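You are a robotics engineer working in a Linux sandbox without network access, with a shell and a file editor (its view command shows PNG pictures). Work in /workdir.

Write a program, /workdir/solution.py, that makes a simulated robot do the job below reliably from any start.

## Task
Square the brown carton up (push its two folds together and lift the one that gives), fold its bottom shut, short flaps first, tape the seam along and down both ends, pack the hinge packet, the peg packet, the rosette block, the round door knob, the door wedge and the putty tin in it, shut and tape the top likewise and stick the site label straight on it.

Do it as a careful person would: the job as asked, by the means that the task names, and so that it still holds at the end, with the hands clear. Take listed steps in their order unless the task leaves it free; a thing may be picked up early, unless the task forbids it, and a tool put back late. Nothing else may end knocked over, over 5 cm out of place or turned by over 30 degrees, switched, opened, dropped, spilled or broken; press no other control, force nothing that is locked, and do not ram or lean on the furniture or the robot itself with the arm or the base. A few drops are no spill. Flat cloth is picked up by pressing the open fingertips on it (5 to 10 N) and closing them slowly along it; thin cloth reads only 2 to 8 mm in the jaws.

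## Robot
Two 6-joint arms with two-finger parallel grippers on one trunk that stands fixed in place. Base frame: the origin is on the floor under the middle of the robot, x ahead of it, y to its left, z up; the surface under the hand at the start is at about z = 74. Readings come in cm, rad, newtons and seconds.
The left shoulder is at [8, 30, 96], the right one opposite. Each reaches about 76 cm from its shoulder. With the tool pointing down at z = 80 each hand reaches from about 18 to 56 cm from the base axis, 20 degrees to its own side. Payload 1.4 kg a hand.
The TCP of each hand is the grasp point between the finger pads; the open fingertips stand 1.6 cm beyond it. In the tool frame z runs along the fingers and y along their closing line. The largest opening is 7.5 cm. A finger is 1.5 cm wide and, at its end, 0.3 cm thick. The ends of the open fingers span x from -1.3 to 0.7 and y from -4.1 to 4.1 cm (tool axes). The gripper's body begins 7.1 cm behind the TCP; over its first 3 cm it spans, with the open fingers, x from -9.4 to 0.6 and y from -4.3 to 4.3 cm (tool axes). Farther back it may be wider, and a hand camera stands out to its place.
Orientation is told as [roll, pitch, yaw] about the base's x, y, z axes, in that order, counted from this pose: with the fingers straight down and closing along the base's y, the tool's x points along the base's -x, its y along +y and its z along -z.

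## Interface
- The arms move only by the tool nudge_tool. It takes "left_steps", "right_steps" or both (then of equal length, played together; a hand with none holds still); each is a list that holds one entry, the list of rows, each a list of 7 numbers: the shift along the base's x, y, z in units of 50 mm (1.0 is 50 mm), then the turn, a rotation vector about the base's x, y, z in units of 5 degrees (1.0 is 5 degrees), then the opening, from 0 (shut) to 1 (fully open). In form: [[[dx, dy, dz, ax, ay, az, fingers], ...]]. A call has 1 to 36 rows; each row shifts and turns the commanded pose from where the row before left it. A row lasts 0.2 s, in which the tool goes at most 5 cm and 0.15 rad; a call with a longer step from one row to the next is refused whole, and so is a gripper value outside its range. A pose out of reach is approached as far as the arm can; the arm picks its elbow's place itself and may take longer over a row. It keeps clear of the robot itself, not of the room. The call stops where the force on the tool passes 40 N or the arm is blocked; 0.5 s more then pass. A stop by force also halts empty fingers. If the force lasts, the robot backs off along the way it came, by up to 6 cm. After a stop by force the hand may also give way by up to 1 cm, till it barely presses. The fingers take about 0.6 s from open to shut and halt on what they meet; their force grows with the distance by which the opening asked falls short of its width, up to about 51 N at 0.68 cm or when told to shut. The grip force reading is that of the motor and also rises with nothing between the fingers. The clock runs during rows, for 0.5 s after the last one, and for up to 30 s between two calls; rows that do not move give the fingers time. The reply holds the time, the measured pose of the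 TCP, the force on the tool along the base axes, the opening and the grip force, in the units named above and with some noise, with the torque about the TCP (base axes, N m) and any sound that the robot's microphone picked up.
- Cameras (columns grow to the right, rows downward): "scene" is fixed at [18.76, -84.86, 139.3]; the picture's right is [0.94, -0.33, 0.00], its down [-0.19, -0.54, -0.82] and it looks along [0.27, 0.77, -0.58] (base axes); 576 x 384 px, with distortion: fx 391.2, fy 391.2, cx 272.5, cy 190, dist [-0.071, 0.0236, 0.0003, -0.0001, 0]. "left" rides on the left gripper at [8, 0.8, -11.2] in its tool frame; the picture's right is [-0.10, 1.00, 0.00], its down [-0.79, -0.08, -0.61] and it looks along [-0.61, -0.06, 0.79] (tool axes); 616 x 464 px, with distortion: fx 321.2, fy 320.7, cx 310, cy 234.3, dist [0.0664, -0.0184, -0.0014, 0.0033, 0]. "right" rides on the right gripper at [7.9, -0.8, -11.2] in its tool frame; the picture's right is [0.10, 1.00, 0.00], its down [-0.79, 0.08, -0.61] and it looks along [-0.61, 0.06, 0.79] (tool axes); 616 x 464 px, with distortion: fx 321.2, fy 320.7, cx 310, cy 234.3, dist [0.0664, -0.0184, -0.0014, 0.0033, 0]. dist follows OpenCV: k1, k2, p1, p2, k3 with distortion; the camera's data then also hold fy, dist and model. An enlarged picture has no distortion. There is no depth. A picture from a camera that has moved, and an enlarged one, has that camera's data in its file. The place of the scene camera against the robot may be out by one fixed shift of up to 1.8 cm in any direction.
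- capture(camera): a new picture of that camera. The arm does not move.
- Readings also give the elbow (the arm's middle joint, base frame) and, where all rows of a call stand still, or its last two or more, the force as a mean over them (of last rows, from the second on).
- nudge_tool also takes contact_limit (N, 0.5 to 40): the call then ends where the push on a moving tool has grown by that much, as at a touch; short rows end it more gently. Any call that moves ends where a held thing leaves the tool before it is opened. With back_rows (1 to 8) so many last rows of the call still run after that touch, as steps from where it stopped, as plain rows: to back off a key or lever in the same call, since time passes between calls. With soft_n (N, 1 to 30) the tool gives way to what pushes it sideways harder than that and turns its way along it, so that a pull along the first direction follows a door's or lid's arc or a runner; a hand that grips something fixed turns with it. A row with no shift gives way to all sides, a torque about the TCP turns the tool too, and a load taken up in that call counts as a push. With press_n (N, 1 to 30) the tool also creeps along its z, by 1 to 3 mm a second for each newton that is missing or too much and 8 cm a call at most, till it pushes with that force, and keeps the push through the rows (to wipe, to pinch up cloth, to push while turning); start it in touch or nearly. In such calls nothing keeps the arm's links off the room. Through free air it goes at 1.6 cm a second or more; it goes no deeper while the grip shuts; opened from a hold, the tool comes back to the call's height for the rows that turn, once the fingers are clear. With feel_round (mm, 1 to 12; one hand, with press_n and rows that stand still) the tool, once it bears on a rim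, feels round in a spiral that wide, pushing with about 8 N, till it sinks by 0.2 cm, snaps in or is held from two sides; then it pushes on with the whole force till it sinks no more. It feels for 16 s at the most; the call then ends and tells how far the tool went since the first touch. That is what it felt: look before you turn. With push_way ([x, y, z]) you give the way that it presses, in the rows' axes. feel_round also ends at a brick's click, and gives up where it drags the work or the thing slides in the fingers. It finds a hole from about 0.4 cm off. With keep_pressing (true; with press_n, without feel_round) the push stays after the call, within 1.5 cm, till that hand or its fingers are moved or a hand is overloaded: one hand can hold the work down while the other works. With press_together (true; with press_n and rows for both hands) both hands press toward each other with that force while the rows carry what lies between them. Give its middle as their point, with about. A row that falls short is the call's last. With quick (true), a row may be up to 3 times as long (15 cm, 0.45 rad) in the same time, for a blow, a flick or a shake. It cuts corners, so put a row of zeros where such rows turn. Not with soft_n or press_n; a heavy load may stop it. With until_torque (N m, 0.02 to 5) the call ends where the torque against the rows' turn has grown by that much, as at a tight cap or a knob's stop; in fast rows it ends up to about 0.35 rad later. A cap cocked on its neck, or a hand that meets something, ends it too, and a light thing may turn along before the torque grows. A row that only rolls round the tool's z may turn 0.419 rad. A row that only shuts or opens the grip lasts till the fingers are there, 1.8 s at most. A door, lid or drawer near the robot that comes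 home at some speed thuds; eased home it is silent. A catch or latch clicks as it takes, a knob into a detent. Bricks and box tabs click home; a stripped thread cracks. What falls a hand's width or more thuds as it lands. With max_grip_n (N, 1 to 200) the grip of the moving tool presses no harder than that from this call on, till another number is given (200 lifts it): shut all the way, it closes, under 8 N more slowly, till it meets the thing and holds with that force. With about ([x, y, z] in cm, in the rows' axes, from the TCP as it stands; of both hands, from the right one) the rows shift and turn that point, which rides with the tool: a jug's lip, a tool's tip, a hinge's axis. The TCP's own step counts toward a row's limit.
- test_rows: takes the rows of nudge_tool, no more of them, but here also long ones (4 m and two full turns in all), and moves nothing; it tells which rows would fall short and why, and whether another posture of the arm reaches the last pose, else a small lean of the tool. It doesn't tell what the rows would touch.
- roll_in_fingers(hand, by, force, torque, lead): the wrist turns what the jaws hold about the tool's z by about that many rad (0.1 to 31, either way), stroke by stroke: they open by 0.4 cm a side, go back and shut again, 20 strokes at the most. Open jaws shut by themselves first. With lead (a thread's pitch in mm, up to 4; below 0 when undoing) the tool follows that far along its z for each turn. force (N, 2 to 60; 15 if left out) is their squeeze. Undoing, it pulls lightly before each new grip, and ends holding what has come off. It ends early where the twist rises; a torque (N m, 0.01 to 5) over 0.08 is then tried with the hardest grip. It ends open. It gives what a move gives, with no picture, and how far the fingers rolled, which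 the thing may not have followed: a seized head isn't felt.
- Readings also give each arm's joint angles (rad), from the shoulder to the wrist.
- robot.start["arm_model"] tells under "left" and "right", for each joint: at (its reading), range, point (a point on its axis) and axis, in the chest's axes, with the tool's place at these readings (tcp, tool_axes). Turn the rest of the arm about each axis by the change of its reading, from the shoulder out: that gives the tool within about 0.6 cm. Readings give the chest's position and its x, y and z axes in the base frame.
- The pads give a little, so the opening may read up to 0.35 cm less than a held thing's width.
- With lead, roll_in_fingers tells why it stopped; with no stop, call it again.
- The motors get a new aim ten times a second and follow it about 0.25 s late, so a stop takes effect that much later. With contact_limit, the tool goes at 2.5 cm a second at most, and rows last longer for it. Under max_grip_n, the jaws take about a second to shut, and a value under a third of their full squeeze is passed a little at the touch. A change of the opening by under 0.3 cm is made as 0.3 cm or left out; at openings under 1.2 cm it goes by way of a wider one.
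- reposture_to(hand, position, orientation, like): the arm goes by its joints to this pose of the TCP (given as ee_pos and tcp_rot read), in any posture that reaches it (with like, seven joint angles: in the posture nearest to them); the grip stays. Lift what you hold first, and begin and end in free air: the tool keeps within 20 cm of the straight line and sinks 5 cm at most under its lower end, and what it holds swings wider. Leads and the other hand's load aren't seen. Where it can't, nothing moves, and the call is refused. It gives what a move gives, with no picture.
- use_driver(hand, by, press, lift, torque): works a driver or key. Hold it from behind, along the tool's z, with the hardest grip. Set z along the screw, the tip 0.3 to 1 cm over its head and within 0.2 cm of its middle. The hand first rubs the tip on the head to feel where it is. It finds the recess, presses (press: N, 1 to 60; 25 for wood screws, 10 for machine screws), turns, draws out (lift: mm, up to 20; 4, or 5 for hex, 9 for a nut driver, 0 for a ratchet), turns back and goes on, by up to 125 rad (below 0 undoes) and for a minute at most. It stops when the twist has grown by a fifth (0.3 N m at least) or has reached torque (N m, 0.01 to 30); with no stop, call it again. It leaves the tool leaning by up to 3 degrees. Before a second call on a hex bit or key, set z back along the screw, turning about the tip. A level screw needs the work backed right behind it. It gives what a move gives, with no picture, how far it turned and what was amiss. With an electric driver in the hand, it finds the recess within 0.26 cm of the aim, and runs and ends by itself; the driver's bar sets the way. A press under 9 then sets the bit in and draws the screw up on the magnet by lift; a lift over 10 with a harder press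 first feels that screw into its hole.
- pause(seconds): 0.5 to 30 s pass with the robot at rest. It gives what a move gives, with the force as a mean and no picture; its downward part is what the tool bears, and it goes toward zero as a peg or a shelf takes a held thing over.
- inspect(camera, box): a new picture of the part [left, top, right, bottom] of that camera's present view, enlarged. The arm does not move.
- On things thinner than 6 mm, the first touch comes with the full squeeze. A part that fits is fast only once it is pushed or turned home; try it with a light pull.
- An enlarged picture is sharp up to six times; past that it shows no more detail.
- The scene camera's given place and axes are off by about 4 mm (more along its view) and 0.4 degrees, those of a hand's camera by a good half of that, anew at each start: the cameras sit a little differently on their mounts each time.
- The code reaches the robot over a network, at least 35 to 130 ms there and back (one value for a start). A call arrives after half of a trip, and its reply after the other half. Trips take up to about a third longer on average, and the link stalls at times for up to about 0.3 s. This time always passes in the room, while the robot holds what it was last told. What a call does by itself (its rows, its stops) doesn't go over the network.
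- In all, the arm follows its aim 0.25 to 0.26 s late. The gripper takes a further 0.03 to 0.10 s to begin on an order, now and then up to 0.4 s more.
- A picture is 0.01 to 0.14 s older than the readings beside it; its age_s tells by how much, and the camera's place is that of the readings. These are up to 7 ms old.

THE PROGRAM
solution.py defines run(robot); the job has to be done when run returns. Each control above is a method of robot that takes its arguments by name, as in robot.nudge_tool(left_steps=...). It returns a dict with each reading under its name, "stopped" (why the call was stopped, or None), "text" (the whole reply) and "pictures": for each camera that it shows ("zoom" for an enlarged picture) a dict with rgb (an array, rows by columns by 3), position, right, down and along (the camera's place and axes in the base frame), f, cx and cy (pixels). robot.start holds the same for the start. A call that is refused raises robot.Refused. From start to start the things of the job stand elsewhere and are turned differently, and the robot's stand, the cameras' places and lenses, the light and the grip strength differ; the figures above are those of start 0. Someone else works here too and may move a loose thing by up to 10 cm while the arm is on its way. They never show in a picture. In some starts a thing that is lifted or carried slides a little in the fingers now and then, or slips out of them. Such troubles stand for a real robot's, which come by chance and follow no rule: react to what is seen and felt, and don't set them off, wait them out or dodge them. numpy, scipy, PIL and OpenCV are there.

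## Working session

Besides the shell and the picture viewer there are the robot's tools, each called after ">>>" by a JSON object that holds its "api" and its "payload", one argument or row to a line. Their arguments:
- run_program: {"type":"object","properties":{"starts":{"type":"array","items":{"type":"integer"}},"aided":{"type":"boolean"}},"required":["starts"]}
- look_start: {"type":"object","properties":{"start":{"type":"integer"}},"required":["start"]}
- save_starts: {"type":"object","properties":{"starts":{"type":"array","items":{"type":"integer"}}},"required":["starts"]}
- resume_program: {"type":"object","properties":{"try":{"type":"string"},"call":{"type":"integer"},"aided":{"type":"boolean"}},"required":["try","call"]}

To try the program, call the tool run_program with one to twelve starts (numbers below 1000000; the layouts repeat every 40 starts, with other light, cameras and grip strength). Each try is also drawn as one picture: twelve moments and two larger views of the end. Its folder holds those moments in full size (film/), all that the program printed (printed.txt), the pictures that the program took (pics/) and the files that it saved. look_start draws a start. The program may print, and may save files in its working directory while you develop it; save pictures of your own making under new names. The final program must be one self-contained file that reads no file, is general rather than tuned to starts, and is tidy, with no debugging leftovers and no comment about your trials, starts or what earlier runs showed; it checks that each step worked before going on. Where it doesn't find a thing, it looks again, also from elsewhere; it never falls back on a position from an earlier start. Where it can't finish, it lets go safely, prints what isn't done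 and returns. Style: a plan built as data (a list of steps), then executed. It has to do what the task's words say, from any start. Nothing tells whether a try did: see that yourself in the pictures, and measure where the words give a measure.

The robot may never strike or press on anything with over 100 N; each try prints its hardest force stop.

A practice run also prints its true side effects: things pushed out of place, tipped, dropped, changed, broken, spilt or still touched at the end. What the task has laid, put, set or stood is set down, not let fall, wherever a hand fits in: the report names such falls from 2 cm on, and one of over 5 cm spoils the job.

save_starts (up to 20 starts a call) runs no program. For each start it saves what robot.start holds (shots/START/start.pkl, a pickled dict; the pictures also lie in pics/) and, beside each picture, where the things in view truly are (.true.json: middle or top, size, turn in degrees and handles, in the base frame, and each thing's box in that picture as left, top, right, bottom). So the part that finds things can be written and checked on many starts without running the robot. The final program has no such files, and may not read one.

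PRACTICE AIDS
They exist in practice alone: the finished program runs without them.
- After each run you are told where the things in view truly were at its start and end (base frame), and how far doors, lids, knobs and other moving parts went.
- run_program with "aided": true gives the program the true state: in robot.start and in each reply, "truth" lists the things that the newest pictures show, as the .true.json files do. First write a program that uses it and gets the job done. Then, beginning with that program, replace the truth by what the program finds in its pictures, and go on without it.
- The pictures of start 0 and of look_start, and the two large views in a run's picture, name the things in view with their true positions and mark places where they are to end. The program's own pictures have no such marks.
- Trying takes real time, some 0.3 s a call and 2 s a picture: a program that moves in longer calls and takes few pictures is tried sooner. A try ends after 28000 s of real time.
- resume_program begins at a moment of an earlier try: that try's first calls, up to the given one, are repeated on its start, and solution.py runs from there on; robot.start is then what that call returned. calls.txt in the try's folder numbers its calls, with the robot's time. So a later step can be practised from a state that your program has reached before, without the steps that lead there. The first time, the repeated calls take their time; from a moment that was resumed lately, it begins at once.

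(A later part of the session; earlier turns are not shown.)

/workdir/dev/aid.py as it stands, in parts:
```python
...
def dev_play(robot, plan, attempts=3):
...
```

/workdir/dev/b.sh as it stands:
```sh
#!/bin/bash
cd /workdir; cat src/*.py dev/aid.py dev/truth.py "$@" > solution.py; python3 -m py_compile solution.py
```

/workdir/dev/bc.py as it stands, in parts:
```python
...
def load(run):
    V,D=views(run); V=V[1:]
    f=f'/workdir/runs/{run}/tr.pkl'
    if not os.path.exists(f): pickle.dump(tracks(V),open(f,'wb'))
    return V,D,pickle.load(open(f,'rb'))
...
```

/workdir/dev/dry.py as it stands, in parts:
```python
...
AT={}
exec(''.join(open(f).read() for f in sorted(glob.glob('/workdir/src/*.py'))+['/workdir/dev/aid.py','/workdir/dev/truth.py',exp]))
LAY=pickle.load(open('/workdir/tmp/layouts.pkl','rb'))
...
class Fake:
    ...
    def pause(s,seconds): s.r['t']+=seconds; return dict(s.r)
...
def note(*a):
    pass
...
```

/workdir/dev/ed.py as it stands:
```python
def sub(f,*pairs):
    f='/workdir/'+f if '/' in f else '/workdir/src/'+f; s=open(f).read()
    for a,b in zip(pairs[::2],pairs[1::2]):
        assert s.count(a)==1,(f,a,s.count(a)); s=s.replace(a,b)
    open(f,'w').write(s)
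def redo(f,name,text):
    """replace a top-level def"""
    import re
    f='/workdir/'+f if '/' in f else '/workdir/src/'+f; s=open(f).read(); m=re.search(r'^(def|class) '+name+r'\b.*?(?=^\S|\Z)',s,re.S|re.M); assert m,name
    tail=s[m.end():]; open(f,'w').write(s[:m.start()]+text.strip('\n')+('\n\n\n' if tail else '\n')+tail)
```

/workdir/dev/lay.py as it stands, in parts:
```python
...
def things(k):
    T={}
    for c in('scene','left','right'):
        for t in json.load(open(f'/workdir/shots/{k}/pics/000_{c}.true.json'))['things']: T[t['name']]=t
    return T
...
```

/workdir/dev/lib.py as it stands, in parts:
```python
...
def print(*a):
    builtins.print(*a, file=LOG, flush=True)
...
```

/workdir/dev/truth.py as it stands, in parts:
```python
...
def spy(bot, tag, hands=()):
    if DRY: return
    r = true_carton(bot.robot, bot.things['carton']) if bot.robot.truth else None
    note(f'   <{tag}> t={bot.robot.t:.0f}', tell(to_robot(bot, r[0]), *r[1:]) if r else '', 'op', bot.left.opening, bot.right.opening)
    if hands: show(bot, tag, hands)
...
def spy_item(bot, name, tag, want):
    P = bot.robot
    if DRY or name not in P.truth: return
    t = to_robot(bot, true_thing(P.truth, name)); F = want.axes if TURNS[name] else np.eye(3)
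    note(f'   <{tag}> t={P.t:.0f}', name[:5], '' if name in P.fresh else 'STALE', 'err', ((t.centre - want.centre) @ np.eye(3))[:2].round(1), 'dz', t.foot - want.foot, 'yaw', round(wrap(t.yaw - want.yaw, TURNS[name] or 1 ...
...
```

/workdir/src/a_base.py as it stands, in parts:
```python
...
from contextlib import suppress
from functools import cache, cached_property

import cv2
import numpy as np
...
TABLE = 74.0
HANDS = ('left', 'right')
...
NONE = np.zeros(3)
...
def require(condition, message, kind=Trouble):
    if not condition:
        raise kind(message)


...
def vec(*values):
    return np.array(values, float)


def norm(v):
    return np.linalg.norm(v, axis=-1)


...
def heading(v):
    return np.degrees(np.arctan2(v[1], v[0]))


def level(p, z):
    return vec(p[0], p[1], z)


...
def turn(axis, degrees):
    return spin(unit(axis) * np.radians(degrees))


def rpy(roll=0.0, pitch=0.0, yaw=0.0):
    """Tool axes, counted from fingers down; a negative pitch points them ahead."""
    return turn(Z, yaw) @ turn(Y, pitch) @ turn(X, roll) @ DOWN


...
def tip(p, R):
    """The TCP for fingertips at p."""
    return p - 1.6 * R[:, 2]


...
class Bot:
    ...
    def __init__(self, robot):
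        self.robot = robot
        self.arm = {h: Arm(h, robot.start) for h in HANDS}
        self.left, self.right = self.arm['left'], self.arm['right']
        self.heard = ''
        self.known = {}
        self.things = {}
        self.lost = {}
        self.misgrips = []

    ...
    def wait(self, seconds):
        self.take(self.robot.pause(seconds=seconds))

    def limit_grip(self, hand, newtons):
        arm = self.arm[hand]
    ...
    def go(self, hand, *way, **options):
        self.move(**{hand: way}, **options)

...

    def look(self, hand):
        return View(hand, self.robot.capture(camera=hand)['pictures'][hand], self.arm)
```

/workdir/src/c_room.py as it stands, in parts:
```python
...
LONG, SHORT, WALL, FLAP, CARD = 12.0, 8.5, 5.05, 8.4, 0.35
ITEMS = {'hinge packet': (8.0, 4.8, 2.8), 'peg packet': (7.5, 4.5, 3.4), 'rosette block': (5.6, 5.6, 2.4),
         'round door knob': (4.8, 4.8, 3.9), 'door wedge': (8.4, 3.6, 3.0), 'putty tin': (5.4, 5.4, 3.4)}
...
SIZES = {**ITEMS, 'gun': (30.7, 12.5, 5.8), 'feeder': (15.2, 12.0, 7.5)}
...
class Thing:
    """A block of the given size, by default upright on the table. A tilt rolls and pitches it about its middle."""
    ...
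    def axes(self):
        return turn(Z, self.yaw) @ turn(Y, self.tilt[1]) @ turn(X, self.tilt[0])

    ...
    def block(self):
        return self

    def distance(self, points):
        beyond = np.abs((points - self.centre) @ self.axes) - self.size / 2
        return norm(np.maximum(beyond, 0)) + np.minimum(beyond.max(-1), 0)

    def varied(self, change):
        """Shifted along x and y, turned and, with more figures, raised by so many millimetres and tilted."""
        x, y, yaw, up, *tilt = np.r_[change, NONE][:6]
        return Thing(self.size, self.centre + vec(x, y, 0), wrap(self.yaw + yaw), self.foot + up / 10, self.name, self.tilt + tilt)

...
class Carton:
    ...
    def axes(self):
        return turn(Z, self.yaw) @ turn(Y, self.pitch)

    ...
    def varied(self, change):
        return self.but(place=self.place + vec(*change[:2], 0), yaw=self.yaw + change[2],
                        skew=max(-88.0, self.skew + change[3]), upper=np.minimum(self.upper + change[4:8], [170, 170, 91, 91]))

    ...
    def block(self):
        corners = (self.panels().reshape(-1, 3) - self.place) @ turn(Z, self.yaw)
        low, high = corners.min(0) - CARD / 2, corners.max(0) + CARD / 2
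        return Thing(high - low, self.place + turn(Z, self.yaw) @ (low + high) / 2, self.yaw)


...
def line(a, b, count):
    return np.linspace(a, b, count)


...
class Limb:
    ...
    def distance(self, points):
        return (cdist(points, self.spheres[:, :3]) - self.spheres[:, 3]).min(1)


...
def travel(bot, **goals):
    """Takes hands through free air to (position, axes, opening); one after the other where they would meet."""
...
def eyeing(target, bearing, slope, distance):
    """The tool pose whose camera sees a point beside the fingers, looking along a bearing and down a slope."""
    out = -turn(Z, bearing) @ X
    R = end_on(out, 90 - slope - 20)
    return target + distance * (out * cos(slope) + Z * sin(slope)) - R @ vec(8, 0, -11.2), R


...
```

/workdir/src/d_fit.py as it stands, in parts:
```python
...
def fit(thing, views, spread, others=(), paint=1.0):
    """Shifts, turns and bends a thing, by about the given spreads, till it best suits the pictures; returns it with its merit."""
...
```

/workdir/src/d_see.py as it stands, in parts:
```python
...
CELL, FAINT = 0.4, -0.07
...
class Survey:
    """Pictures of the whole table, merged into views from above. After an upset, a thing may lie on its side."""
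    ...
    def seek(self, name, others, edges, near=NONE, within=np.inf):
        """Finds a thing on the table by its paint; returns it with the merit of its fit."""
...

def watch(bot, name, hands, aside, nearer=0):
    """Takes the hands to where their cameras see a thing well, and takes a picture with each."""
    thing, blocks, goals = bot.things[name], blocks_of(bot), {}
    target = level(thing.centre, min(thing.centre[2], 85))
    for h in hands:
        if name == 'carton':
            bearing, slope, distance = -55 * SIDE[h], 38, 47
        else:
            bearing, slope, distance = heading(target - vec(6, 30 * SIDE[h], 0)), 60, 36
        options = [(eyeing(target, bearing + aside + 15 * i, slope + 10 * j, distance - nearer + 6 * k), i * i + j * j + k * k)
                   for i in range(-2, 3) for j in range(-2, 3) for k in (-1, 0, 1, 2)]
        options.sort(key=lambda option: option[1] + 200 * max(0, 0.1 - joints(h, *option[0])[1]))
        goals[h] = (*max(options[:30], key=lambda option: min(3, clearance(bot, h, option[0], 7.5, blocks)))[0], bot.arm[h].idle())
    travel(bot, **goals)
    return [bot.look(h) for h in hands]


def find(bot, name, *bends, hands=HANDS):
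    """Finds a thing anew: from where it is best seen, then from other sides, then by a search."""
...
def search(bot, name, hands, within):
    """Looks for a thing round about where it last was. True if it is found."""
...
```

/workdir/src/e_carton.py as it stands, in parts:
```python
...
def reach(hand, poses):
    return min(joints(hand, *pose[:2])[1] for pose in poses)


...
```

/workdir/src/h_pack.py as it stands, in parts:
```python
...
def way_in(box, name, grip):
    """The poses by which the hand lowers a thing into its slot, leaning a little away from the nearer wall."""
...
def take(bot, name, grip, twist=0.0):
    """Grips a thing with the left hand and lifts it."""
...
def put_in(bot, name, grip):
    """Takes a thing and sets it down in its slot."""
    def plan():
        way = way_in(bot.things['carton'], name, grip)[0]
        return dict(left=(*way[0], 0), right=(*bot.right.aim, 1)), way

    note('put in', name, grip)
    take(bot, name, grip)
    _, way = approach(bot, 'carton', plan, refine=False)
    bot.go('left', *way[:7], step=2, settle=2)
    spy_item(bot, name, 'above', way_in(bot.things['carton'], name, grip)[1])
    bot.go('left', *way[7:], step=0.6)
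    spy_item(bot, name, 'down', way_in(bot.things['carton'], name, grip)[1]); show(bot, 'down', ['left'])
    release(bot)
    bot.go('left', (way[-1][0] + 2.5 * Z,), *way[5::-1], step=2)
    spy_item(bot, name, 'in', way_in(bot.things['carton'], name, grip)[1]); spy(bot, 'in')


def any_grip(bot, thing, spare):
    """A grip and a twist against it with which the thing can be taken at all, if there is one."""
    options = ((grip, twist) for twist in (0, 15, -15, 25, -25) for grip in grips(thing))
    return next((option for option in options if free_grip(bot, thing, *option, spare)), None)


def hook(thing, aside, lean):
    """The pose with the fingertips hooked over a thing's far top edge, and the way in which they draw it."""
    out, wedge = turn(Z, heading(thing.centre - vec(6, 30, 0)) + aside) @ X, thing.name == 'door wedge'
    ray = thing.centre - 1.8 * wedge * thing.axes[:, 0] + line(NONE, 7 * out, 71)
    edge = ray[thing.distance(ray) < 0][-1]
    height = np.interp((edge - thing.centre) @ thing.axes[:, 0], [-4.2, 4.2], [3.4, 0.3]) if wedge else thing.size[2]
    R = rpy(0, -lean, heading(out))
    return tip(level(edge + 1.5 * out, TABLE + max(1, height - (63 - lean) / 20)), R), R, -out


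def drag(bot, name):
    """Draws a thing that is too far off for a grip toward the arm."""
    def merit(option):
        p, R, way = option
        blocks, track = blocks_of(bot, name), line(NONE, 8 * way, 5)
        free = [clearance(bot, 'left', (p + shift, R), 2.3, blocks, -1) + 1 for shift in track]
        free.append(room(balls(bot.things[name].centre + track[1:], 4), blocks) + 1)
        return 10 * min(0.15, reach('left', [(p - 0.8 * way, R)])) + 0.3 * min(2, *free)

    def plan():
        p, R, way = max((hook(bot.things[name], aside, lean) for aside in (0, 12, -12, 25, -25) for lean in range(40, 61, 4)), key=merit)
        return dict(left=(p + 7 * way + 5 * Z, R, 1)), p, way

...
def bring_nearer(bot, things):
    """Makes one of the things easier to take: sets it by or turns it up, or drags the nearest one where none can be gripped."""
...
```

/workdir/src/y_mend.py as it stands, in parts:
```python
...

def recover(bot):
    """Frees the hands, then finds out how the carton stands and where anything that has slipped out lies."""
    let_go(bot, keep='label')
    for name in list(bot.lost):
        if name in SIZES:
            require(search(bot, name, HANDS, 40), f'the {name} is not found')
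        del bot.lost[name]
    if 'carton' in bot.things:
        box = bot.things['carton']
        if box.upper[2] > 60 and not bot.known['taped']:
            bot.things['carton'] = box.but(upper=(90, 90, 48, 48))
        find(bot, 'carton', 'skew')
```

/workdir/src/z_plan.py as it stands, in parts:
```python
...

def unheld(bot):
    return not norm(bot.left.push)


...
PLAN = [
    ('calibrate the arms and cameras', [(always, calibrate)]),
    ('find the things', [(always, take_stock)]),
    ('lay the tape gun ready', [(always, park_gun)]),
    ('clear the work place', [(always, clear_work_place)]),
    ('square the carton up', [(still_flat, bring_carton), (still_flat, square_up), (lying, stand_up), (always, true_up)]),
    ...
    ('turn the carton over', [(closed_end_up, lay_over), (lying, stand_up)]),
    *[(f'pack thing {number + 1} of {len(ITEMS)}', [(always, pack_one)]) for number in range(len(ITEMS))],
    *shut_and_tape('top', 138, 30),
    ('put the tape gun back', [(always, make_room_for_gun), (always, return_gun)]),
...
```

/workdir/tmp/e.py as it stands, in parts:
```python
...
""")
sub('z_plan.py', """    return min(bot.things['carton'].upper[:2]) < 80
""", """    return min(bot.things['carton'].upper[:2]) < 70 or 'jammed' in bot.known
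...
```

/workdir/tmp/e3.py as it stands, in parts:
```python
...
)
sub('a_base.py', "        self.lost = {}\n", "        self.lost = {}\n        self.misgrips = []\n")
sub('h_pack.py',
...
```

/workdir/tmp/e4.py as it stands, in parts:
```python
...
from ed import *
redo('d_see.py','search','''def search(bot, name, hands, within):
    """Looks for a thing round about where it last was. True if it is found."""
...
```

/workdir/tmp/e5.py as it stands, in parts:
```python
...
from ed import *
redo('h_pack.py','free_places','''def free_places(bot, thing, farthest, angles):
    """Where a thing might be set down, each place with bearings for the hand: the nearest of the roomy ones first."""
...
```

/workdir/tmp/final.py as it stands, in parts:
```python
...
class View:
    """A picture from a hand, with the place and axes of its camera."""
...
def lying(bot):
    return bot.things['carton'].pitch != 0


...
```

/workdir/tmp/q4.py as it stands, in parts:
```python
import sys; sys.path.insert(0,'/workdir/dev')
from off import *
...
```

```bash
cd /workdir; cat > tmp/ed5.py <<'E'
import sys; sys.path.insert(0,'/workdir/dev')
from ed import *
sub('a_base.py', """        self.heard = ''
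        self.known""", """        self.heard, self.at_rest = '', False
        self.known""",
"""        self.heard += ''.join(re.findall(r'heard:(.*\\w)', reply['text']))
        return reply
""", """        self.heard += ''.join(re.findall(r'heard:(.*\\w)', reply['text']))
        self.at_rest = False
        return reply
""",
"""        self.take(self.robot.pause(seconds=seconds))
""", """        self.take(self.robot.pause(seconds=seconds))
        self.at_rest = seconds >= 2
""",
"""    def look(self, hand):
        return View(""", """    def look(self, hand):
        \"\"\"A picture from a hand at rest; after a move, its camera comes to rest later than its readings do.\"\"\"
        if not self.at_rest:
            self.wait(2)
        return View(""")
sub('d_see.py', """def watch(bot, name, hands, aside, nearer=0):""", """def watch(bot, name, hands, aside, nearer=0, steeper=0):""",
"""        options = [(eyeing(target, bearing + aside + 15 * i, slope + 10 * j, distance - nearer + 6 * k), i * i + j * j + k * k)
""", """        bearing, slope, distance = bearing + aside, slope + steeper, distance - nearer
        options = [(eyeing(target, bearing + 15 * i, slope + 10 * j, distance + 6 * k), i * i + j * j + k * k)
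""")
redo('h_pack.py', 'hook', '''
def hook(thing, aside, lean, beyond):
    """The pose with the fingertips hooked beyond a thing's far top edge, or set on its top; and the way in which they draw it."""
    out, wedge = turn(Z, heading(thing.centre - vec(6, 30, 0)) + aside) @ X, thing.name == 'door wedge'
    ray = thing.centre - 1.8 * wedge * thing.axes[:, 0] + line(NONE, 7 * out, 71)
    edge = ray[thing.distance(ray) < 0][-1]
    height = np.interp((edge + min(0, beyond) * out - thing.centre) @ thing.axes[:, 0], [-4.2, 4.2], [3.4, 0.3])
    height = thing.size[1] if thing.fallen else height if wedge else thing.size[2]
    R = rpy(0, -lean, heading(out))
    return tip(level(edge + beyond * out, TABLE + max(1, height - (beyond > 0) * (63 - lean) / 20)), R), R, -out
''')
sub('h_pack.py', """    def merit(option):
        p, R, way = option
        blocks""", """    def merit(option):
        p, R, way = hook(bot.things[name], *option)
        blocks""",
"""+ 0.3 * min(2, *free)
""", """+ 0.3 * min(2, *free) + 0.5 * option[2]
""",
"""        p, R, way = max((hook(bot.things[name], aside, lean) for aside in (0, 12, -12, 25, -25) for lean in range(40, 61, 4)), key=merit)
""", """        option = max(product((0, 12, -12, 25, -25), range(40, 61, 4), (1.5, -1.5, -2.5, -3.5)), key=merit)
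        p, R, way = hook(bot.things[name], *option)
        note('drag', name, option, merit(option))
""",
"""    spy_item(bot, name, 'in', way_in(bot.things['carton'], name, grip)[1]); spy(bot, 'in')
""", """    spy_item(bot, name, 'in', way_in(bot.things['carton'], name, grip)[1]); spy(bot, 'in')
    bot.known['packed'] = way_in(bot.things['carton'], name, grip)[1]


def in_carton(bot, expected):
    \"\"\"Looks down into the carton for a thing: where it is expected, then all over the bottom.\"\"\"
    box, views = bot.things['carton'], []
    for aside in (0, 25, -25):
        views += watch(bot, 'carton', ['left'], aside, 10, 32)
        thing, merit = fit(expected, views, [1.5, 1.5, 8], [box])
        note('   inside', expected.name, merit, merit.parts, thing.centre - expected.centre); spy_view(views[-1], thing)
        if merit > 0 and box.block().distance(thing.centre) < 0:
            return True
    thing, merit = Survey(views, True).seek(expected.name, [], bot.known['edges'], box.place, LONG)
    note('   anywhere', expected.name, merit, thing.centre - box.place, thing.tilt)
    return merit > FAINT and box.block().distance(thing.centre) < 0


def check_packed(bot):
    thing = bot.known['packed']
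    require(in_carton(bot, thing), f'the {thing.name} is not seen in the carton', Doubt)
""")
sub('a_base.py', "from functools import cache, cached_property\n", "from functools import cache, cached_property\nfrom itertools import product\n")
sub('z_plan.py', """def unheld(bot):""", """def fewer_packed_than(count):
    return lambda bot: sum(name not in bot.things for name in ITEMS) < count


def unheld(bot):""",
"""    *[(f'pack thing {number + 1} of {len(ITEMS)}', [(always, pack_one)]) for number in range(len(ITEMS))],
""", """    *[(f'pack thing {count} of {len(ITEMS)}', [(fewer_packed_than(count), pack_one), (always, check_packed)])
      for count in range(1, len(ITEMS) + 1)],
""")
E
python3 tmp/ed5.py; grep -n "spy" dev/fin.py; cat dev/fin.py | head -40; grep -n "^def " dev/truth.py; grep -n "bot.wait\|\.wait(" src/*.py
```

```text
4:DEV=re.compile(r"(spy|spy_nip|spy_gun|spy_item|spy_label|show|note|seen)\(|bot\.known\['target'\] =|bot\.look\('right'\)$")
13:assert not re.search(r"\b(spy\w*|show|note)\(|[^.\w]seen\(|'target'",text)
"""python3 dev/fin.py [out] : the tidy program, without the dev calls"""
import glob,re,sys,ast
src=''.join(open(f).read() for f in sorted(glob.glob('/workdir/src/*.py')))
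DEV=re.compile(r"(spy|spy_nip|spy_gun|spy_item|spy_label|show|note|seen)\(|bot\.known\['target'\] =|bot\.look\('right'\)$")
out=[]
for line in src.split('\n'):
    ind=re.match(' *',line)[0]; parts=line.strip().split('; ')
    if DEV.match(parts[0]) or (len(parts)>1 and any(DEV.match(p) for p in parts)):
        keep=[p for p in parts if not DEV.match(p)]
        out+= [ind+p for p in keep]
    else: out.append(line)
text='\n'.join(out); ast.parse(text)
assert not re.search(r"\b(spy\w*|show|note)\(|[^.\w]seen\(|'target'",text)
open(sys.argv[1] if sys.argv[1:] else '/workdir/solution.py','w').write(text); print(len(out),'lines, longest',max(map(len,out)))
4:def true_carton(P, like):
6:def true_carton_(T, like):
29:def tell(c, dz=0, tilt=0):
31:def spy(bot, tag, hands=()):
37:def true_thing(T, name):
43:def to_robot(bot, t):
47:def seen(bot, name, thing, merit, views=()):
65:def spy_gun(bot, tag):
73:def spy_item(bot, name, tag, want):
78:def spy_label(bot, tag, box=None):
89:def spy_nip(bot, tag):
src/a_base.py:395:            self.wait(2)
src/e_carton.py:261:    bot.wait(hold)
src/y_mend.py:18:    bot.wait(1)
```

```bash
cd /workdir; cat > tmp/ed6.py <<'E'
import sys; sys.path.insert(0,'/workdir/dev')
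from ed import *
redo('h_pack.py', 'in_carton', '''
def in_carton(bot, expected):
    """Looks down into the open carton for a thing: where it is expected, then all over the bottom. True if it is there."""
    box, views = bot.things['carton'], []
    for aside in (0, 25, -25):
        views += watch(bot, 'carton', ['left'], aside, 10, 32)
        thing, merit = fit(expected, views, [1.5, 1.5, 8], [box])
        note('   inside', expected.name, merit, merit.parts, thing.centre - expected.centre); spy_view(views[-1], thing)
        if merit > 0:
            break
    else:
        thing, merit = Survey(views, True).seek(expected.name, [], bot.known['edges'], box.place, LONG)
        note('   anywhere', expected.name, merit, thing.centre - box.place, thing.tilt); spy_view(views[-1], thing)
    return merit > 0 and box.block().distance(thing.centre) < 0
''')
sub('y_mend.py', """def recover(bot):""", '''def fell_in(bot, name):
    """Whether a thing has slipped out over the open carton and lies in it; then it counts as packed."""
    if name not in ITEMS or lying(bot) or not in_carton(bot, Thing(SIZES[name], bot.lost[name], name=name)):
        return False
    bot.known['packed'] = Thing(SIZES[name], bot.things.pop(name).centre, name=name)
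    return True


def recover(bot):''',
"require(search(bot, name, HANDS, 40), f'the", "require(search(bot, name, HANDS, 40) or fell_in(bot, name), f'the")
sub('dev/fin.py', "spy_label|show", "spy_label|spy_view|show")
open('/workdir/dev/truth.py','a').write('''def spy_view(v, thing): v.found, v.name = thing, 'inside'
''')
E
python3 tmp/ed6.py; cat dev/d.sh; sed -n 1,60p dev/dry.py | cut -c1-220
```

```text
#!/bin/bash
cd /workdir; (python3 dev/dry.py ${X:-dev/x2.py} ${1:-0 1 2 3 4 5 6 7 8} > tmp/d1.txt 2>&1 & python3 dev/dry.py ${X:-dev/x2.py} ${2:-9 11 12 13 14 15 16 17 18} > tmp/d2.txt 2>&1; wait); cat tmp/d1.txt tmp/d2.txt | grep -E "^ +[0-9]+ |FAILED|Error" | cut -c1-170 | uniq | sort -k2,2 -s | awk '{c[$2]++; if (c[$2]<=18) print}' | head -${N:-70}
"""dry run: python3 dev/dry.py exp.py layouts... -> reach margins and gaps per step"""
import sys,glob,pickle,json,os,numpy as np
os.makedirs('/workdir/tmp/dry',exist_ok=True); exp=os.path.abspath(sys.argv[1]); os.chdir('/workdir/tmp/dry')
W=[]
def DRY(b,hand,p,R=None,opening=None):
    if hand is None:
        if W:
            m=min(W,key=lambda w:w[0]); g=min(W,key=lambda w:w[1]); c=min(W,key=lambda w:w[2][0]); out=[]
            if m[0]<-.005: out.append(f'margin {m[0]:.2f} {m[3][0]} {m[4].round()} q={np.degrees(m[5]).round()} L{m[6]}')
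            if g[1]<0.5: out.append(f'arms {g[1]:.1f} L{g[6]}')
            if c[2][0]<0.7: out.append(f'{c[2][1]} {c[2][0]:.1f} {c[3][0]} {c[4].round()} L{c[6]}')
            if out: print(f'  {K} {p}:',' | '.join(out))
        W.clear(); b.known['target']=None; return
    q,mg=joints(hand,p,R); B=body(hand,q,7.5*opening); AT[hand]=B; o='left' if hand=='right' else 'right'
    H=np.vstack([B,moved(b.arm[hand].held,p,R)]); f=sys._getframe()
    while f.f_code.co_name in('DRY','solve','move','go','both'): f=f.f_back
    cl=[(room(B[:-3],[PLATFORM]),'platform')]+[(room(H,[t.block()]),n) for n,t in b.things.items() if n!='carton' and not (n==b.known.get('target'))]
    W.append((mg,gap(B,AT[o]) if o in AT else 9,min(cl),hand,p,q,f'{f.f_code.co_name}:{f.f_lineno-f.f_code.co_firstlineno}'+(f'<{f.f_back.f_code.co_name}' if f.f_code.co_name=='travel' else '')))
AT={}
exec(''.join(open(f).read() for f in sorted(glob.glob('/workdir/src/*.py'))+['/workdir/dev/aid.py','/workdir/dev/truth.py',exp]))
LAY=pickle.load(open('/workdir/tmp/layouts.pkl','rb'))
def lay(k):
    """k>=100: layout k%100 with the carton turned and shifted at random, items kept off it"""
    T,e=LAY[k%100]
    if k<100: return T,e
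    r=np.random.default_rng(k); T={n:dict(t) for n,t in T.items()}; c=T['brown carton']; m0=vec(*c['centre'])+8.5*turn(Z,c['yaw'])@X
    for _ in range(999):
        yaw=r.uniform(-40,40); m=m0+vec(*r.uniform(-5,5,2),0); flat=Thing((27,41,5),m,yaw)
        if not(e[0]+14<m[0]<56) or -10>m[1] or m[1]<T['site label']['centre'][1]+43: continue
        g=T.get('blue tape gun')
        if g and room(moved(GUN,vec(*g['centre']),turn(Z,g['yaw'])),[flat])<0.3: continue
        c['yaw']=yaw-90; c['centre']=m-8.5*turn(Z,yaw-90)@X; break
    for n in ITEMS:
        for _ in range(999):
            p=vec(*T[n]['centre'])
            if flat.distance(p)>max(ITEMS[n])/2+1 and all(norm(p-vec(*T[o]['centre']))>8 for o in ITEMS if o!=n) and p[0]>e[0]+4 and p[0]<73 and p[1]<e[2]-5: break
            T[n]['centre']=vec(r.uniform(25,70),r.uniform(m[1],m[1]+50),p[2]); T[n]['yaw']=r.uniform(-180,180)
    return T,e
class Fake:
    Refused=Exception
    def __init__(s,k):
        s.start=pickle.load(open(f'/workdir/shots/{k%100}/start.pkl','rb')); s.r={k:v for k,v in s.start.items() if k!='pictures'}; s.r.update(text='',stopped=None); T={}
        T=dict(lay(K)[0])
        if 'label feeder' not in T:
            l=T['site label']; T['label feeder']=dict(l,name='label feeder',centre=vec(*l['centre'])+2.6*turn(Z,l['yaw']+90)@X)
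        if 'blue tape gun' not in T: T['blue tape gun']=dict(name='blue tape gun',centre=[T['brown carton']['centre'][0]+3,T['brown carton']['centre'][1]-39,76.9],yaw=0,foot_top_z=[74])
        s.start['truth']=list(T.values()); s.pose={h:read_pose(s.r,h) for h in HANDS}
    def nudge_tool(s,**k):
        for h in HANDS:
            for row in k.get(h+'_steps',[[]])[0]:
                p,R=s.pose[h]; s.pose[h]=(p+5*vec(*row[:3]),spin(np.radians(5*vec(*row[3:6])))@R); s.r[h+'_opening']=max(row[6]*7.5,.27)
            s.r[h+'_ee_pos']=s.pose[h][0]; s.r[h+'_tcp_rot']=Rotation.from_matrix(s.pose[h][1]@DOWN).as_euler('xyz')
        s.r['t']+=.5+.2*max(len(k.get(h+'_steps',[[]])[0]) for h in HANDS); return dict(s.r)
    def pause(s,seconds): s.r['t']+=seconds; return dict(s.r)
_n=note
def note(*a):
    pass
def calibrate(b): to_posture(b,REST)
def require(c,m,k=0):
    if not c and any(w in m for w in ('free way','no room','reach','drag')): print('  ',K,'REQ',m,sys._getframe(1).f_lineno,sys._getframe(3).f_code.co_name,sys._getframe(3).f_lineno)
```

```bash
cd /workdir; cat > tmp/q6.py <<'E'
import sys; sys.path.insert(0,'/workdir/dev')
from off import *
LAY=pickle.load(open('/workdir/tmp/layouts.pkl','rb'))
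for k,(T,e) in sorted(LAY.items()):
    d=sorted(((norm(vec(*T[n]['centre'])[:2]-vec(6,30)),heading(vec(*T[n]['centre'])-vec(6,30,0)),n) for n in ITEMS if n in T),reverse=True)
    print(k,[(round(a),round(b),n) for a,b,n in d if a>56],np.round(e))
E
timeout 60 python3 tmp/q6.py
```

```text
0 [(59, -17, 'rosette block'), (58, 5, 'putty tin')] [ 22. -69.  56.]
1 [(65, -2, 'round door knob'), (61, 9, 'door wedge')] [ 33. -64.  61.]
2 [(68, 16, 'putty tin'), (56, 8, 'round door knob')] [ 32. -53.  72.]
3 [(62, -24, 'rosette block'), (58, 12, 'putty tin')] [ 26. -58.  66.]
4 [(58, -17, 'putty tin'), (58, 10, 'round door knob')] [ 24. -63.  61.]
5 [(62, 10, 'putty tin')] [ 24. -51.  74.]
6 [(63, 20, 'peg packet'), (61, -14, 'rosette block')] [ 29. -58.  66.]
7 [(58, 25, 'round door knob')] [ 19. -50.  74.]
8 [(65, -9, 'rosette block'), (62, 13, 'peg packet')] [ 24. -65.  60.]
9 [(70, 14, 'peg packet'), (64, 24, 'putty tin'), (60, 8, 'door wedge')] [ 32. -50.  76.]
10 [(64, -26, 'door wedge'), (58, -14, 'round door knob')] [ 24. -60.  65.]
11 [(65, 20, 'putty tin'), (62, 11, 'door wedge')] [ 28. -54.  70.]
12 [] [ 25. -66.  58.]
13 [] [ 23. -69.  56.]
14 [] [ 24. -64.  60.]
15 [(56, 27, 'putty tin')] [ 24. -53.  72.]
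16 [(63, 7, 'putty tin')] [ 28. -59.  66.]
17 [(57, -12, 'round door knob')] [ 24. -66.  59.]
18 [(64, 24, 'round door knob'), (56, 2, 'putty tin')] [ 24. -52.  72.]
19 [(68, 11, 'door wedge'), (57, 16, 'round door knob')] [ 20. -54.  70.]
20 [] [ 24. -54.  68.]
21 [] [ 20. -69.  55.]
22 [(66, -6, 'round door knob'), (65, 3, 'door wedge')] [ 29. -72.  53.]
23 [(62, 15, 'hinge packet')] [ 28. -50.  74.]
24 [(56, 32, 'putty tin')] [ 18. -51.  74.]
25 [(64, -3, 'hinge packet')] [ 29. -70.  55.]
26 [(62, 24, 'putty tin')] [ 23. -55.  69.]
27 [(61, 14, 'putty tin')] [ 25. -60.  65.]
```

```bash
cd /workdir; cat > dev/x15.py <<'E'
def dist(bot, name): return norm((bot.things[name].centre - vec(6, 30, 0))[:2])
def shove(bot):
    name = max((n for n in ITEMS if heading(bot.things[n].centre - vec(6, 30, 0)) > 0), key=lambda n: dist(bot, n)); t = bot.things[name]
    bot.known['far'] = name
    out = turn(Z, heading(t.centre - vec(6, 30, 0))) @ X; R = rpy(0, -52, heading(out))
    ray = t.centre + line(NONE, -7 * out, 71); near = ray[t.distance(ray) < 0][-1]
    p = tip(level(near - 1.5 * out, 75.5), R); way = 73.3 - dist(bot, name) + 1.5
    while reach('left', [(p + way * out, R)]) < 0.01: way -= 0.2
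    travel(bot, left=(p + 6 * Z, R, 0.25)); bot.go('left', (p,), step=1, settle=1); bot.go('left', (p + way * out,), step=0.4, rest=2)
    bot.go('left', (p + (way - 3) * out,), (p + (way - 3) * out + 6 * Z,))
    bot.things[name] = t.varied([*(way - 1.5) * out[:2], 0]); find(bot, name, hands=['left']); note('SHOVED', name, dist(bot, name))
def back(bot):
    name = bot.known['far']
    for _ in range(4):
        note('FAR', name, bot.things[name].centre, dist(bot, name), bot.robot.truth.get(name))
        if dist(bot, name) < 52: break
        with suppress(Shifted): bring_nearer(bot, [bot.things[name]])
def run(robot): dev_play(robot, PLAN[:2] + [('shove', [(always, shove)]), ('back', [(always, back)])], 3)
E
dev/b.sh dev/x15.py
```

```text
(no output)
```

>>> {"api": "run_program", "payload": {
  "starts": [242,249,258,259,263],
  "aided": true
}}

```text
start 242: the program ran to its end; ended at 319 s after 136 calls; force stops 3, the hardest at 40 N; side effects: none; picture: runs/128_start242/film.png
truly, at the start (base frame, cm): brown carton middle [53.5, 19.0, 74.2], turned -90.0 degrees; hinge packet middle [52.1, 36.5, 75.4], turned 106.0 degrees; brown carton inside top [49.0, 19.0, 82.8], turned -90.0 degrees; peg packet middle [42.1, 55.2, 75.7], turned -74.0 degrees; rosette block middle [42.2, 45.8, 75.2], turned -142.0 degrees; round door knob middle [61.7, 38.0, 75.9], turned 160.0 degrees; door wedge middle [55.3, 54.9, 75.5], turned -142.0 degrees; putty tin middle [71.7, 48.9, 75.7], turned 26.0 degrees; site label middle [52.0, -35.0, 81.5], turned -90.0 degrees; brown carton back bottom flap middle [44.1, 2.0, 75.2], turned to 0.0 degrees (shut 90.0, open 0.0); brown carton right bottom flap middle [44.5, -1.5, 74.5], turned to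 -0.0 degrees (shut 90.0, open 0.0); brown carton left bottom flap middle [44.5, 22.5, 74.9], turned to 0.0 degrees (shut 90.0, open 0.0); brown carton front bottom flap middle [44.1, 19.0, 74.2], turned to 0.0 degrees (shut 90.0, open 0.0); brown carton left wall middle [53.5, 22.5, 74.9], turned to 2.0 degrees (shut 90.0, open 0.0); brown carton back wall middle [53.5, 2.0, 75.2], turned to 178.0 degrees (shut 90.0, open 0.0); brown carton left top flap middle [62.5, 22.5, 74.9], turned to 0.0 degrees (shut 90.0, open 0.0)
truly, at the end (base frame, cm): hinge packet middle [52.1, 36.5, 75.4], turned 106.0 degrees; brown carton inside top [49.0, 19.0, 82.8], turned -90.0 degrees; peg packet middle [42.1, 55.2, 75.7], turned -74.0 degrees; rosette block middle [42.2, 45.8, 75.2], turned -142.0 degrees; round door knob middle [61.7, 38.0, 75.9], turned 160.0 degrees; door wedge middle [55.3, 54.9, 75.5], turned -142.0 degrees; putty tin middle [79.0, 50.8, 75.7], turned 22.0 degrees; site label middle [52.0, -35.0, 81.5], turned -90.0 degrees; brown carton back bottom flap middle [44.1, 2.0, 75.2], turned to 0.0 degrees (shut 90.0, open 0.0); brown carton right wall middle [53.5, -1.5, 74.5], turned to 2.0 degrees (shut 90.0, open 0.0); brown carton left top flap middle [62.5, 22.5, 74.9], turned to 0.0 degrees (shut 90.0, open 0.0); brown carton back wall middle [53.5, 2.0, 75.2], turned to 178.0 degrees (shut 90.0, open 0.0); blue tape gun middle [55.9, -20.3, 76.9], turned 5.0 degrees; brown carton front top flap middle [62.9, 19.0, 74.2], turned to 0.0 degrees (shut 90.0, open 0.0); brown carton left wall middle [53.5, 22.5, 74.9], turned to 2.0 degrees (shut 90.0, open 0.0); brown carton right top flap middle [62.5, -1.5, 74.5], turned to -0.0 degrees (shut 90.0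, open 0.0)
truly, parts that move: brown carton back bottom flap turns from 90 (shut) to 0 (open) degrees: 0 at the start, 0 to 0 on the way, 0 at the end; brown carton right bottom flap turns from 90 (shut) to 0 (open) degrees: -0 at the start, -0 to -0 on the way, -0 at the end; brown carton left bottom flap turns from 90 (shut) to 0 (open) degrees: 0 at the start, 0 to 0 on the way, 0 at the end; brown carton front bottom flap turns from 90 (shut) to 0 (open) degrees: 0 at the start, 0 to 0 on the way, 0 at the end; brown carton left wall turns from 90 (shut) to 0 (open) degrees: 2 at the start, 2 to 2 on the way, 2 at the end; brown carton back wall turns from 90 (shut) to 0 (open) degrees: 178 at the start, 178 to 178 on the way, 178 at the end; brown carton left top flap turns from 90 (shut) to 0 (open) degrees: 0 at the start, 0 to 0 on the way, 0 at the end; brown carton front top flap turns from 90 (shut) to 0 (open) degrees: 0 at the start, 0 to 0 on the way, 0 at the end
Trying again to back: a move was stopped.
Trying again to back: a move was stopped.

start 249: the program ran to its end; ended at 230 s after 97 calls; force stops 0; side effects: none; picture: runs/128_start249/film.png
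truly, at the start (base frame, cm): brown carton middle [49.5, 22.0, 74.2], turned -88.0 degrees; hinge packet middle [40.8, 40.5, 75.4], turned -28.0 degrees; brown carton inside top [45.1, 21.8, 82.8], turned -88.0 degrees; peg packet middle [73.4, 47.2, 75.7], turned -77.0 degrees; rosette block middle [53.8, 51.0, 75.2], turned -68.0 degrees; round door knob middle [45.4, 58.0, 75.9], turned 170.0 degrees; door wedge middle [65.3, 38.6, 75.5], turned -10.0 degrees; putty tin middle [64.9, 55.9, 75.7], turned -59.0 degrees; site label middle [63.0, -31.9, 81.5], turned -97.0 degrees; brown carton back bottom flap middle [40.8, 4.7, 75.2], turned to 0.0 degrees (shut 90.0, open 0.0); brown carton right bottom flap middle [41.3, 1.2, 74.5], turned to -0.0 degrees (shut 90.0, open 0.0); brown carton left bottom flap middle [40.4, 25.2, 74.9], turned to 0.0 degrees (shut 90.0, open 0.0); brown carton front bottom flap middle [40.2, 21.6, 74.2], turned to 0.0 degrees (shut 90.0, open 0.0); brown carton back wall middle [50.2, 5.0, 75.2], turned to 178.0 degrees (shut 90.0, open 0.0); brown carton left wall middle [49.4, 25.5, 74.9], turned to 2.0 degrees (shut 90.0, open 0.0); brown carton left top flap middle [58.4, 25.8, 74.9], turned to 0.0 degrees (shut 90.0, open 0.0)
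truly, at the end (base frame, cm): hinge packet middle [40.8, 40.5, 75.4], turned -28.0 degrees; brown carton inside top [45.1, 21.8, 82.8], turned -88.0 degrees; peg packet middle [77.8, 48.3, 75.7], turned -75.0 degrees; rosette block middle [53.8, 51.0, 75.2], turned -68.0 degrees; round door knob middle [45.4, 58.0, 75.9], turned 170.0 degrees; door wedge middle [65.3, 38.6, 75.5], turned -10.0 degrees; putty tin middle [64.9, 55.9, 75.7], turned -59.0 degrees; site label middle [63.0, -31.9, 81.5], turned -97.0 degrees; brown carton left bottom flap middle [40.4, 25.2, 74.9], turned to 0.0 degrees (shut 90.0, open 0.0); brown carton front bottom flap middle [40.2, 21.6, 74.2], turned to 0.0 degrees (shut 90.0, open 0.0); brown carton left wall middle [49.4, 25.5, 74.9], turned to 2.0 degrees (shut 90.0, open 0.0); brown carton left top flap middle [58.4, 25.8, 74.9], turned to 0.0 degrees (shut 90.0, open 0.0); brown carton front top flap middle [58.9, 22.3, 74.2], turned to 0.0 degrees (shut 90.0, open 0.0); label feeder middle [65.6, -32.2, 77.7], turned -97.0 degrees
truly, parts that move: brown carton back bottom flap turns from 90 (shut) to 0 (open) degrees: 0 at the start, 0 to 0 on the way, 0 at the end; brown carton right bottom flap turns from 90 (shut) to 0 (open) degrees: -0 at the start, -0 to -0 on the way, -0 at the end; brown carton left bottom flap turns from 90 (shut) to 0 (open) degrees: 0 at the start, 0 to 0 on the way, 0 at the end; brown carton front bottom flap turns from 90 (shut) to 0 (open) degrees: 0 at the start, 0 to 0 on the way, 0 at the end; brown carton back wall turns from 90 (shut) to 0 (open) degrees: 178 at the start, 178 to 178 on the way, 178 at the end; brown carton left wall turns from 90 (shut) to 0 (open) degrees: 2 at the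 start, 2 to 2 on the way, 2 at the end; brown carton left top flap turns from 90 (shut) to 0 (open) degrees: 0 at the start, 0 to 0 on the way, 0 at the end; brown carton front top flap turns from 90 (shut) to 0 (open) degrees: 0 at the start, 0 to 0 on the way, 0 at the end

start 258: the program ran to its end; ended at 227 s after 104 calls; force stops 3, the hardest at 40 N; side effects: none; picture: runs/128_start258/film.png
truly, at the start (base frame, cm): hinge packet middle [47.7, 47.6, 75.4], turned -173.0 degrees; brown carton inside top [38.1, 17.9, 82.8], turned -87.0 degrees; peg packet middle [39.7, 37.0, 75.7], turned -154.0 degrees; rosette block middle [45.7, 59.5, 75.2], turned 140.0 degrees; round door knob middle [64.2, 55.5, 75.9], turned -17.0 degrees; door wedge middle [33.4, 52.2, 75.5], turned -61.0 degrees; putty tin middle [62.1, 31.9, 75.7], turned -133.0 degrees; site label middle [50.0, -38.0, 81.5], turned -69.0 degrees; brown carton back bottom flap middle [34.2, 0.7, 75.2], turned to 0.0 degrees (shut 90.0, open 0.0); brown carton back wall middle [43.5, 1.2, 75.2], turned to 178.0 degrees (shut 90.0, open 0.0); brown carton front bottom flap middle [33.2, 17.6, 74.2], turned to 0.0 degrees (shut 90.0, open 0.0); brown carton left bottom flap middle [33.3, 21.2, 74.9], turned to 0.0 degrees (shut 90.0, open 0.0); brown carton left wall middle [42.3, 21.7, 74.9], turned to 2.0 degrees (shut 90.0, open 0.0); brown carton back top flap middle [52.9, 1.8, 75.2], turned to 0.0 degrees (shut 90.0, open 0.0); blue tape gun middle [46.0, -17.3, 76.9], turned 8.0 degrees; brown carton front top flap middle [51.9, 18.7, 74.2], turned to 0.0 degrees (shut 90.0, open 0.0)
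truly, at the end (base frame, cm): hinge packet middle [50.3, 48.6, 75.4], turned -166.0 degrees; brown carton inside top [38.1, 17.9, 82.8], turned -87.0 degrees; peg packet middle [39.7, 37.0, 75.7], turned -154.0 degrees; rosette block middle [45.7, 59.5, 75.2], turned 140.0 degrees; round door knob middle [74.9, 60.2, 76.0], turned -12.0 degrees; door wedge middle [33.4, 52.2, 75.5], turned -61.0 degrees; putty tin middle [62.1, 31.9, 75.7], turned -133.0 degrees; site label middle [50.0, -38.0, 81.5], turned -69.0 degrees; brown carton back bottom flap middle [34.2, 0.7, 75.2], turned to 0.0 degrees (shut 90.0, open 0.0); brown carton right wall middle [43.7, -2.3, 74.5], turned to 2.0 degrees (shut 90.0, open 0.0); brown carton back wall middle [43.5, 1.2, 75.2], turned to 178.0 degrees (shut 90.0, open 0.0); blue tape gun middle [46.0, -17.3, 76.9], turned 8.0 degrees; brown carton back top flap middle [52.9, 1.8, 75.2], turned to 0.0 degrees (shut 90.0, open 0.0); brown carton front bottom flap middle [33.2, 17.6, 74.2], turned to 0.0 degrees (shut 90.0, open 0.0); brown carton left bottom flap middle [33.3, 21.2, 74.9], turned to 0.0 degrees (shut 90.0, open 0.0); brown carton left top flap middle [51.3, 22.2, 74.9], turned to 0.0 degrees (shut 90.0, open 0.0)
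truly, parts that move: brown carton back bottom flap turns from 90 (shut) to 0 (open) degrees: 0 at the start, 0 to 0 on the way, 0 at the end; brown carton back wall turns from 90 (shut) to 0 (open) degrees: 178 at the start, 178 to 178 on the way, 178 at the end; brown carton front bottom flap turns from 90 (shut) to 0 (open) degrees: 0 at the start, 0 to 0 on the way, 0 at the end; brown carton left bottom flap turns from 90 (shut) to 0 (open) degrees: 0 at the start, 0 to 0 on the way, 0 at the end; brown carton left wall turns from 90 (shut) to 0 (open) degrees: 2 at the start, 2 to 2 on the way, 2 at the end; brown carton back top flap turns from 90 (shut) to 0 (open) degrees: 0 at the start, 0 to 0 on the way, 0 at the end; brown carton front top flap turns from 90 (shut) to 0 (open) degrees: 0 at the start, 0 to 0 on the way, 0 at the end; brown carton left top flap turns from 90 (shut) to 0 (open) degrees: 0 at the start, 0 to 0 on the way, 0 at the end
Trying again to back: a move was stopped.
Trying again to back: a move was stopped.

start 259: the program ran to its end; ended at 225 s after 98 calls; force stops 0; side effects: none; picture: runs/128_start259/film.png
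truly, at the start (base frame, cm): brown carton middle [41.4, 22.9, 74.2], turned -74.0 degrees; hinge packet middle [36.8, 40.8, 75.4], turned -164.0 degrees; brown carton inside top [37.1, 21.7, 82.8], turned -74.0 degrees; peg packet middle [38.4, 51.5, 75.7], turned 54.0 degrees; rosette block middle [51.0, 45.3, 75.2], turned -136.0 degrees; round door knob middle [60.5, 46.0, 75.9], turned 173.0 degrees; door wedge middle [72.9, 43.6, 75.5], turned 34.0 degrees; putty tin middle [48.1, 59.6, 75.7], turned 142.0 degrees; site label middle [38.0, -38.6, 81.5], turned -76.0 degrees; brown carton back bottom flap middle [36.9, 4.0, 75.2], turned to 0.0 degrees (shut 90.0, open 0.0); brown carton back wall middle [45.9, 6.5, 75.2], turned to 178.0 degrees (shut 90.0, open 0.0); brown carton front bottom flap middle [32.3, 20.4, 74.2], turned to 0.0 degrees (shut 90.0, open 0.0); blue tape gun middle [44.1, -18.5, 76.9], turned 7.0 degrees; brown carton left bottom flap middle [31.8, 23.9, 74.9], turned to 0.0 degrees (shut 90.0, open 0.0); brown carton back top flap middle [55.0, 9.1, 75.2], turned to 0.0 degrees (shut 90.0, open 0.0); brown carton left wall middle [40.4, 26.3, 74.9], turned to 2.0 degrees (shut 90.0, open 0.0)
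truly, at the end (base frame, cm): brown carton middle [41.4, 22.9, 74.2], turned -74.0 degrees; hinge packet middle [36.8, 40.8, 75.4], turned -164.0 degrees; brown carton inside top [37.1, 21.7, 82.8], turned -74.0 degrees; peg packet middle [38.4, 51.5, 75.7], turned 54.0 degrees; rosette block middle [42.9, 45.9, 75.2], turned -164.0 degrees; round door knob middle [47.9, 46.4, 76.0], turned 162.0 degrees; door wedge middle [78.9, 45.5, 75.5], turned 38.0 degrees; putty tin middle [48.1, 59.6, 75.7], turned 142.0 degrees; site label middle [38.0, -38.6, 81.5], turned -76.0 degrees; label feeder middle [40.6, -38.0, 77.7], turned -76.0 degrees; brown carton left bottom flap middle [31.8, 23.9, 74.9], turned to 0.0 degrees (shut 90.0, open 0.0); brown carton left wall middle [40.4, 26.3, 74.9], turned to 2.0 degrees (shut 90.0, open 0.0); brown carton front bottom flap middle [32.3, 20.4, 74.2], turned to 0.0 degrees (shut 90.0, open 0.0); brown carton left top flap middle [49.1, 28.7, 74.9], turned to 0.0 degrees (shut 90.0, open 0.0); blue tape gun middle [44.1, -18.5, 76.9], turned 7.0 degrees; brown carton front top flap middle [50.4, 25.4, 74.2], turned to 0.0 degrees (shut 90.0, open 0.0)
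truly, parts that move: brown carton back bottom flap turns from 90 (shut) to 0 (open) degrees: 0 at the start, 0 to 0 on the way, 0 at the end; brown carton back wall turns from 90 (shut) to 0 (open) degrees: 178 at the start, 178 to 178 on the way, 178 at the end; brown carton front bottom flap turns from 90 (shut) to 0 (open) degrees: 0 at the start, 0 to 0 on the way, 0 at the end; brown carton left bottom flap turns from 90 (shut) to 0 (open) degrees: 0 at the start, 0 to 0 on the way, 0 at the end; brown carton back top flap turns from 90 (shut) to 0 (open) degrees: 0 at the start, 0 to 0 on the way, 0 at the end; brown carton left wall turns from 90 (shut) to 0 (open) degrees: 2 at the start, 2 to 2 on the way, 2 at the end; brown carton left top flap turns from 90 (shut) to 0 (open) degrees: 0 at the start, 0 to 0 on the way, 0 at the end; brown carton front top flap turns from 90 (shut) to 0 (open) degrees: 0 at the start, 0 to 0 on the way, 0 at the end

start 263: the program ran to its end; ended at 170 s after 82 calls; force stops 0; side effects: none; picture: runs/128_start263/film.png
truly, at the start (base frame, cm): brown carton middle [57.1, 21.6, 74.2], turned -109.0 degrees; hinge packet middle [65.7, 46.1, 75.4], turned -168.0 degrees; brown carton inside top [52.9, 23.1, 82.8], turned -109.0 degrees; peg packet middle [39.5, 50.9, 75.7], turned -14.0 degrees; rosette block middle [54.8, 48.5, 75.2], turned 81.0 degrees; round door knob middle [52.8, 58.5, 75.9], turned -48.0 degrees; door wedge middle [37.2, 24.5, 75.5], turned 31.0 degrees; putty tin middle [35.4, 59.9, 75.7], turned -159.0 degrees; site label middle [52.7, -34.6, 81.5], turned -69.0 degrees; brown carton right bottom flap middle [41.8, 5.3, 74.5], turned to -0.0 degrees (shut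 90.0, open 0.0); brown carton back bottom flap middle [42.6, 8.7, 75.2], turned to 0.0 degrees (shut 90.0, open 0.0); brown carton left bottom flap middle [49.8, 27.9, 74.9], turned to 0.0 degrees (shut 90.0, open 0.0); brown carton front bottom flap middle [48.3, 24.7, 74.2], turned to 0.0 degrees (shut 90.0, open 0.0); brown carton back wall middle [51.4, 5.6, 75.2], turned to 178.0 degrees (shut 90.0, open 0.0); blue tape gun middle [53.9, -16.4, 76.9], turned 4.0 degrees; brown carton left wall middle [58.3, 24.9, 74.9], turned to 2.0 degrees (shut 90.0, open 0.0)
truly, at the end (base frame, cm): brown carton middle [57.1, 21.6, 74.2], turned -109.0 degrees; hinge packet middle [35.5, 41.7, 75.4], turned -159.0 degrees; brown carton inside top [52.9, 23.1, 82.8], turned -109.0 degrees; peg packet middle [39.5, 50.9, 75.7], turned -14.0 degrees; rosette block middle [54.8, 48.5, 75.2], turned 81.0 degrees; round door knob middle [52.8, 58.5, 75.9], turned -48.0 degrees; door wedge middle [37.2, 24.5, 75.5], turned 31.0 degrees; putty tin middle [35.4, 59.9, 75.7], turned -159.0 degrees; site label middle [52.7, -34.6, 81.5], turned -69.0 degrees; label feeder middle [55.1, -33.7, 77.7], turned -69.0 degrees; brown carton left bottom flap middle [49.8, 27.9, 74.9], turned to 0.0 degrees (shut 90.0, open 0.0); brown carton front bottom flap middle [48.3, 24.7, 74.2], turned to 0.0 degrees (shut 90.0, open 0.0); blue tape gun middle [53.9, -16.4, 76.9], turned 4.0 degrees; brown carton left wall middle [58.3, 24.9, 74.9], turned to 2.0 degrees (shut 90.0, open 0.0); brown carton back bottom flap middle [42.6, 8.7, 75.2], turned to 0.0 degrees (shut 90.0, open 0.0)
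truly, parts that move: brown carton right bottom flap turns from 90 (shut) to 0 (open) degrees: -0 at the start, -0 to -0 on the way, -0 at the end; brown carton back bottom flap turns from 90 (shut) to 0 (open) degrees: 0 at the start, 0 to 0 on the way, 0 at the end; brown carton left bottom flap turns from 90 (shut) to 0 (open) degrees: 0 at the start, 0 to 0 on the way, 0 at the end; brown carton front bottom flap turns from 90 (shut) to 0 (open) degrees: 0 at the start, 0 to 0 on the way, 0 at the end; brown carton back wall turns from 90 (shut) to 0 (open) degrees: 178 at the start, 178 to 178 on the way, 178 at the end; brown carton left wall turns from 90 (shut) to 0 (open) degrees: 2 at the start, 2 to 2 on the way, 2 at the end; brown carton right wall turns from 90 (shut) to 0 (open) degrees: 2 at the start, 2 to 2 on the way, 2 at the end; brown carton left top flap turns from 90 (shut) to 0 (open) degrees: 0 at the start, 0 to 0 on the way, 0 at the end
```

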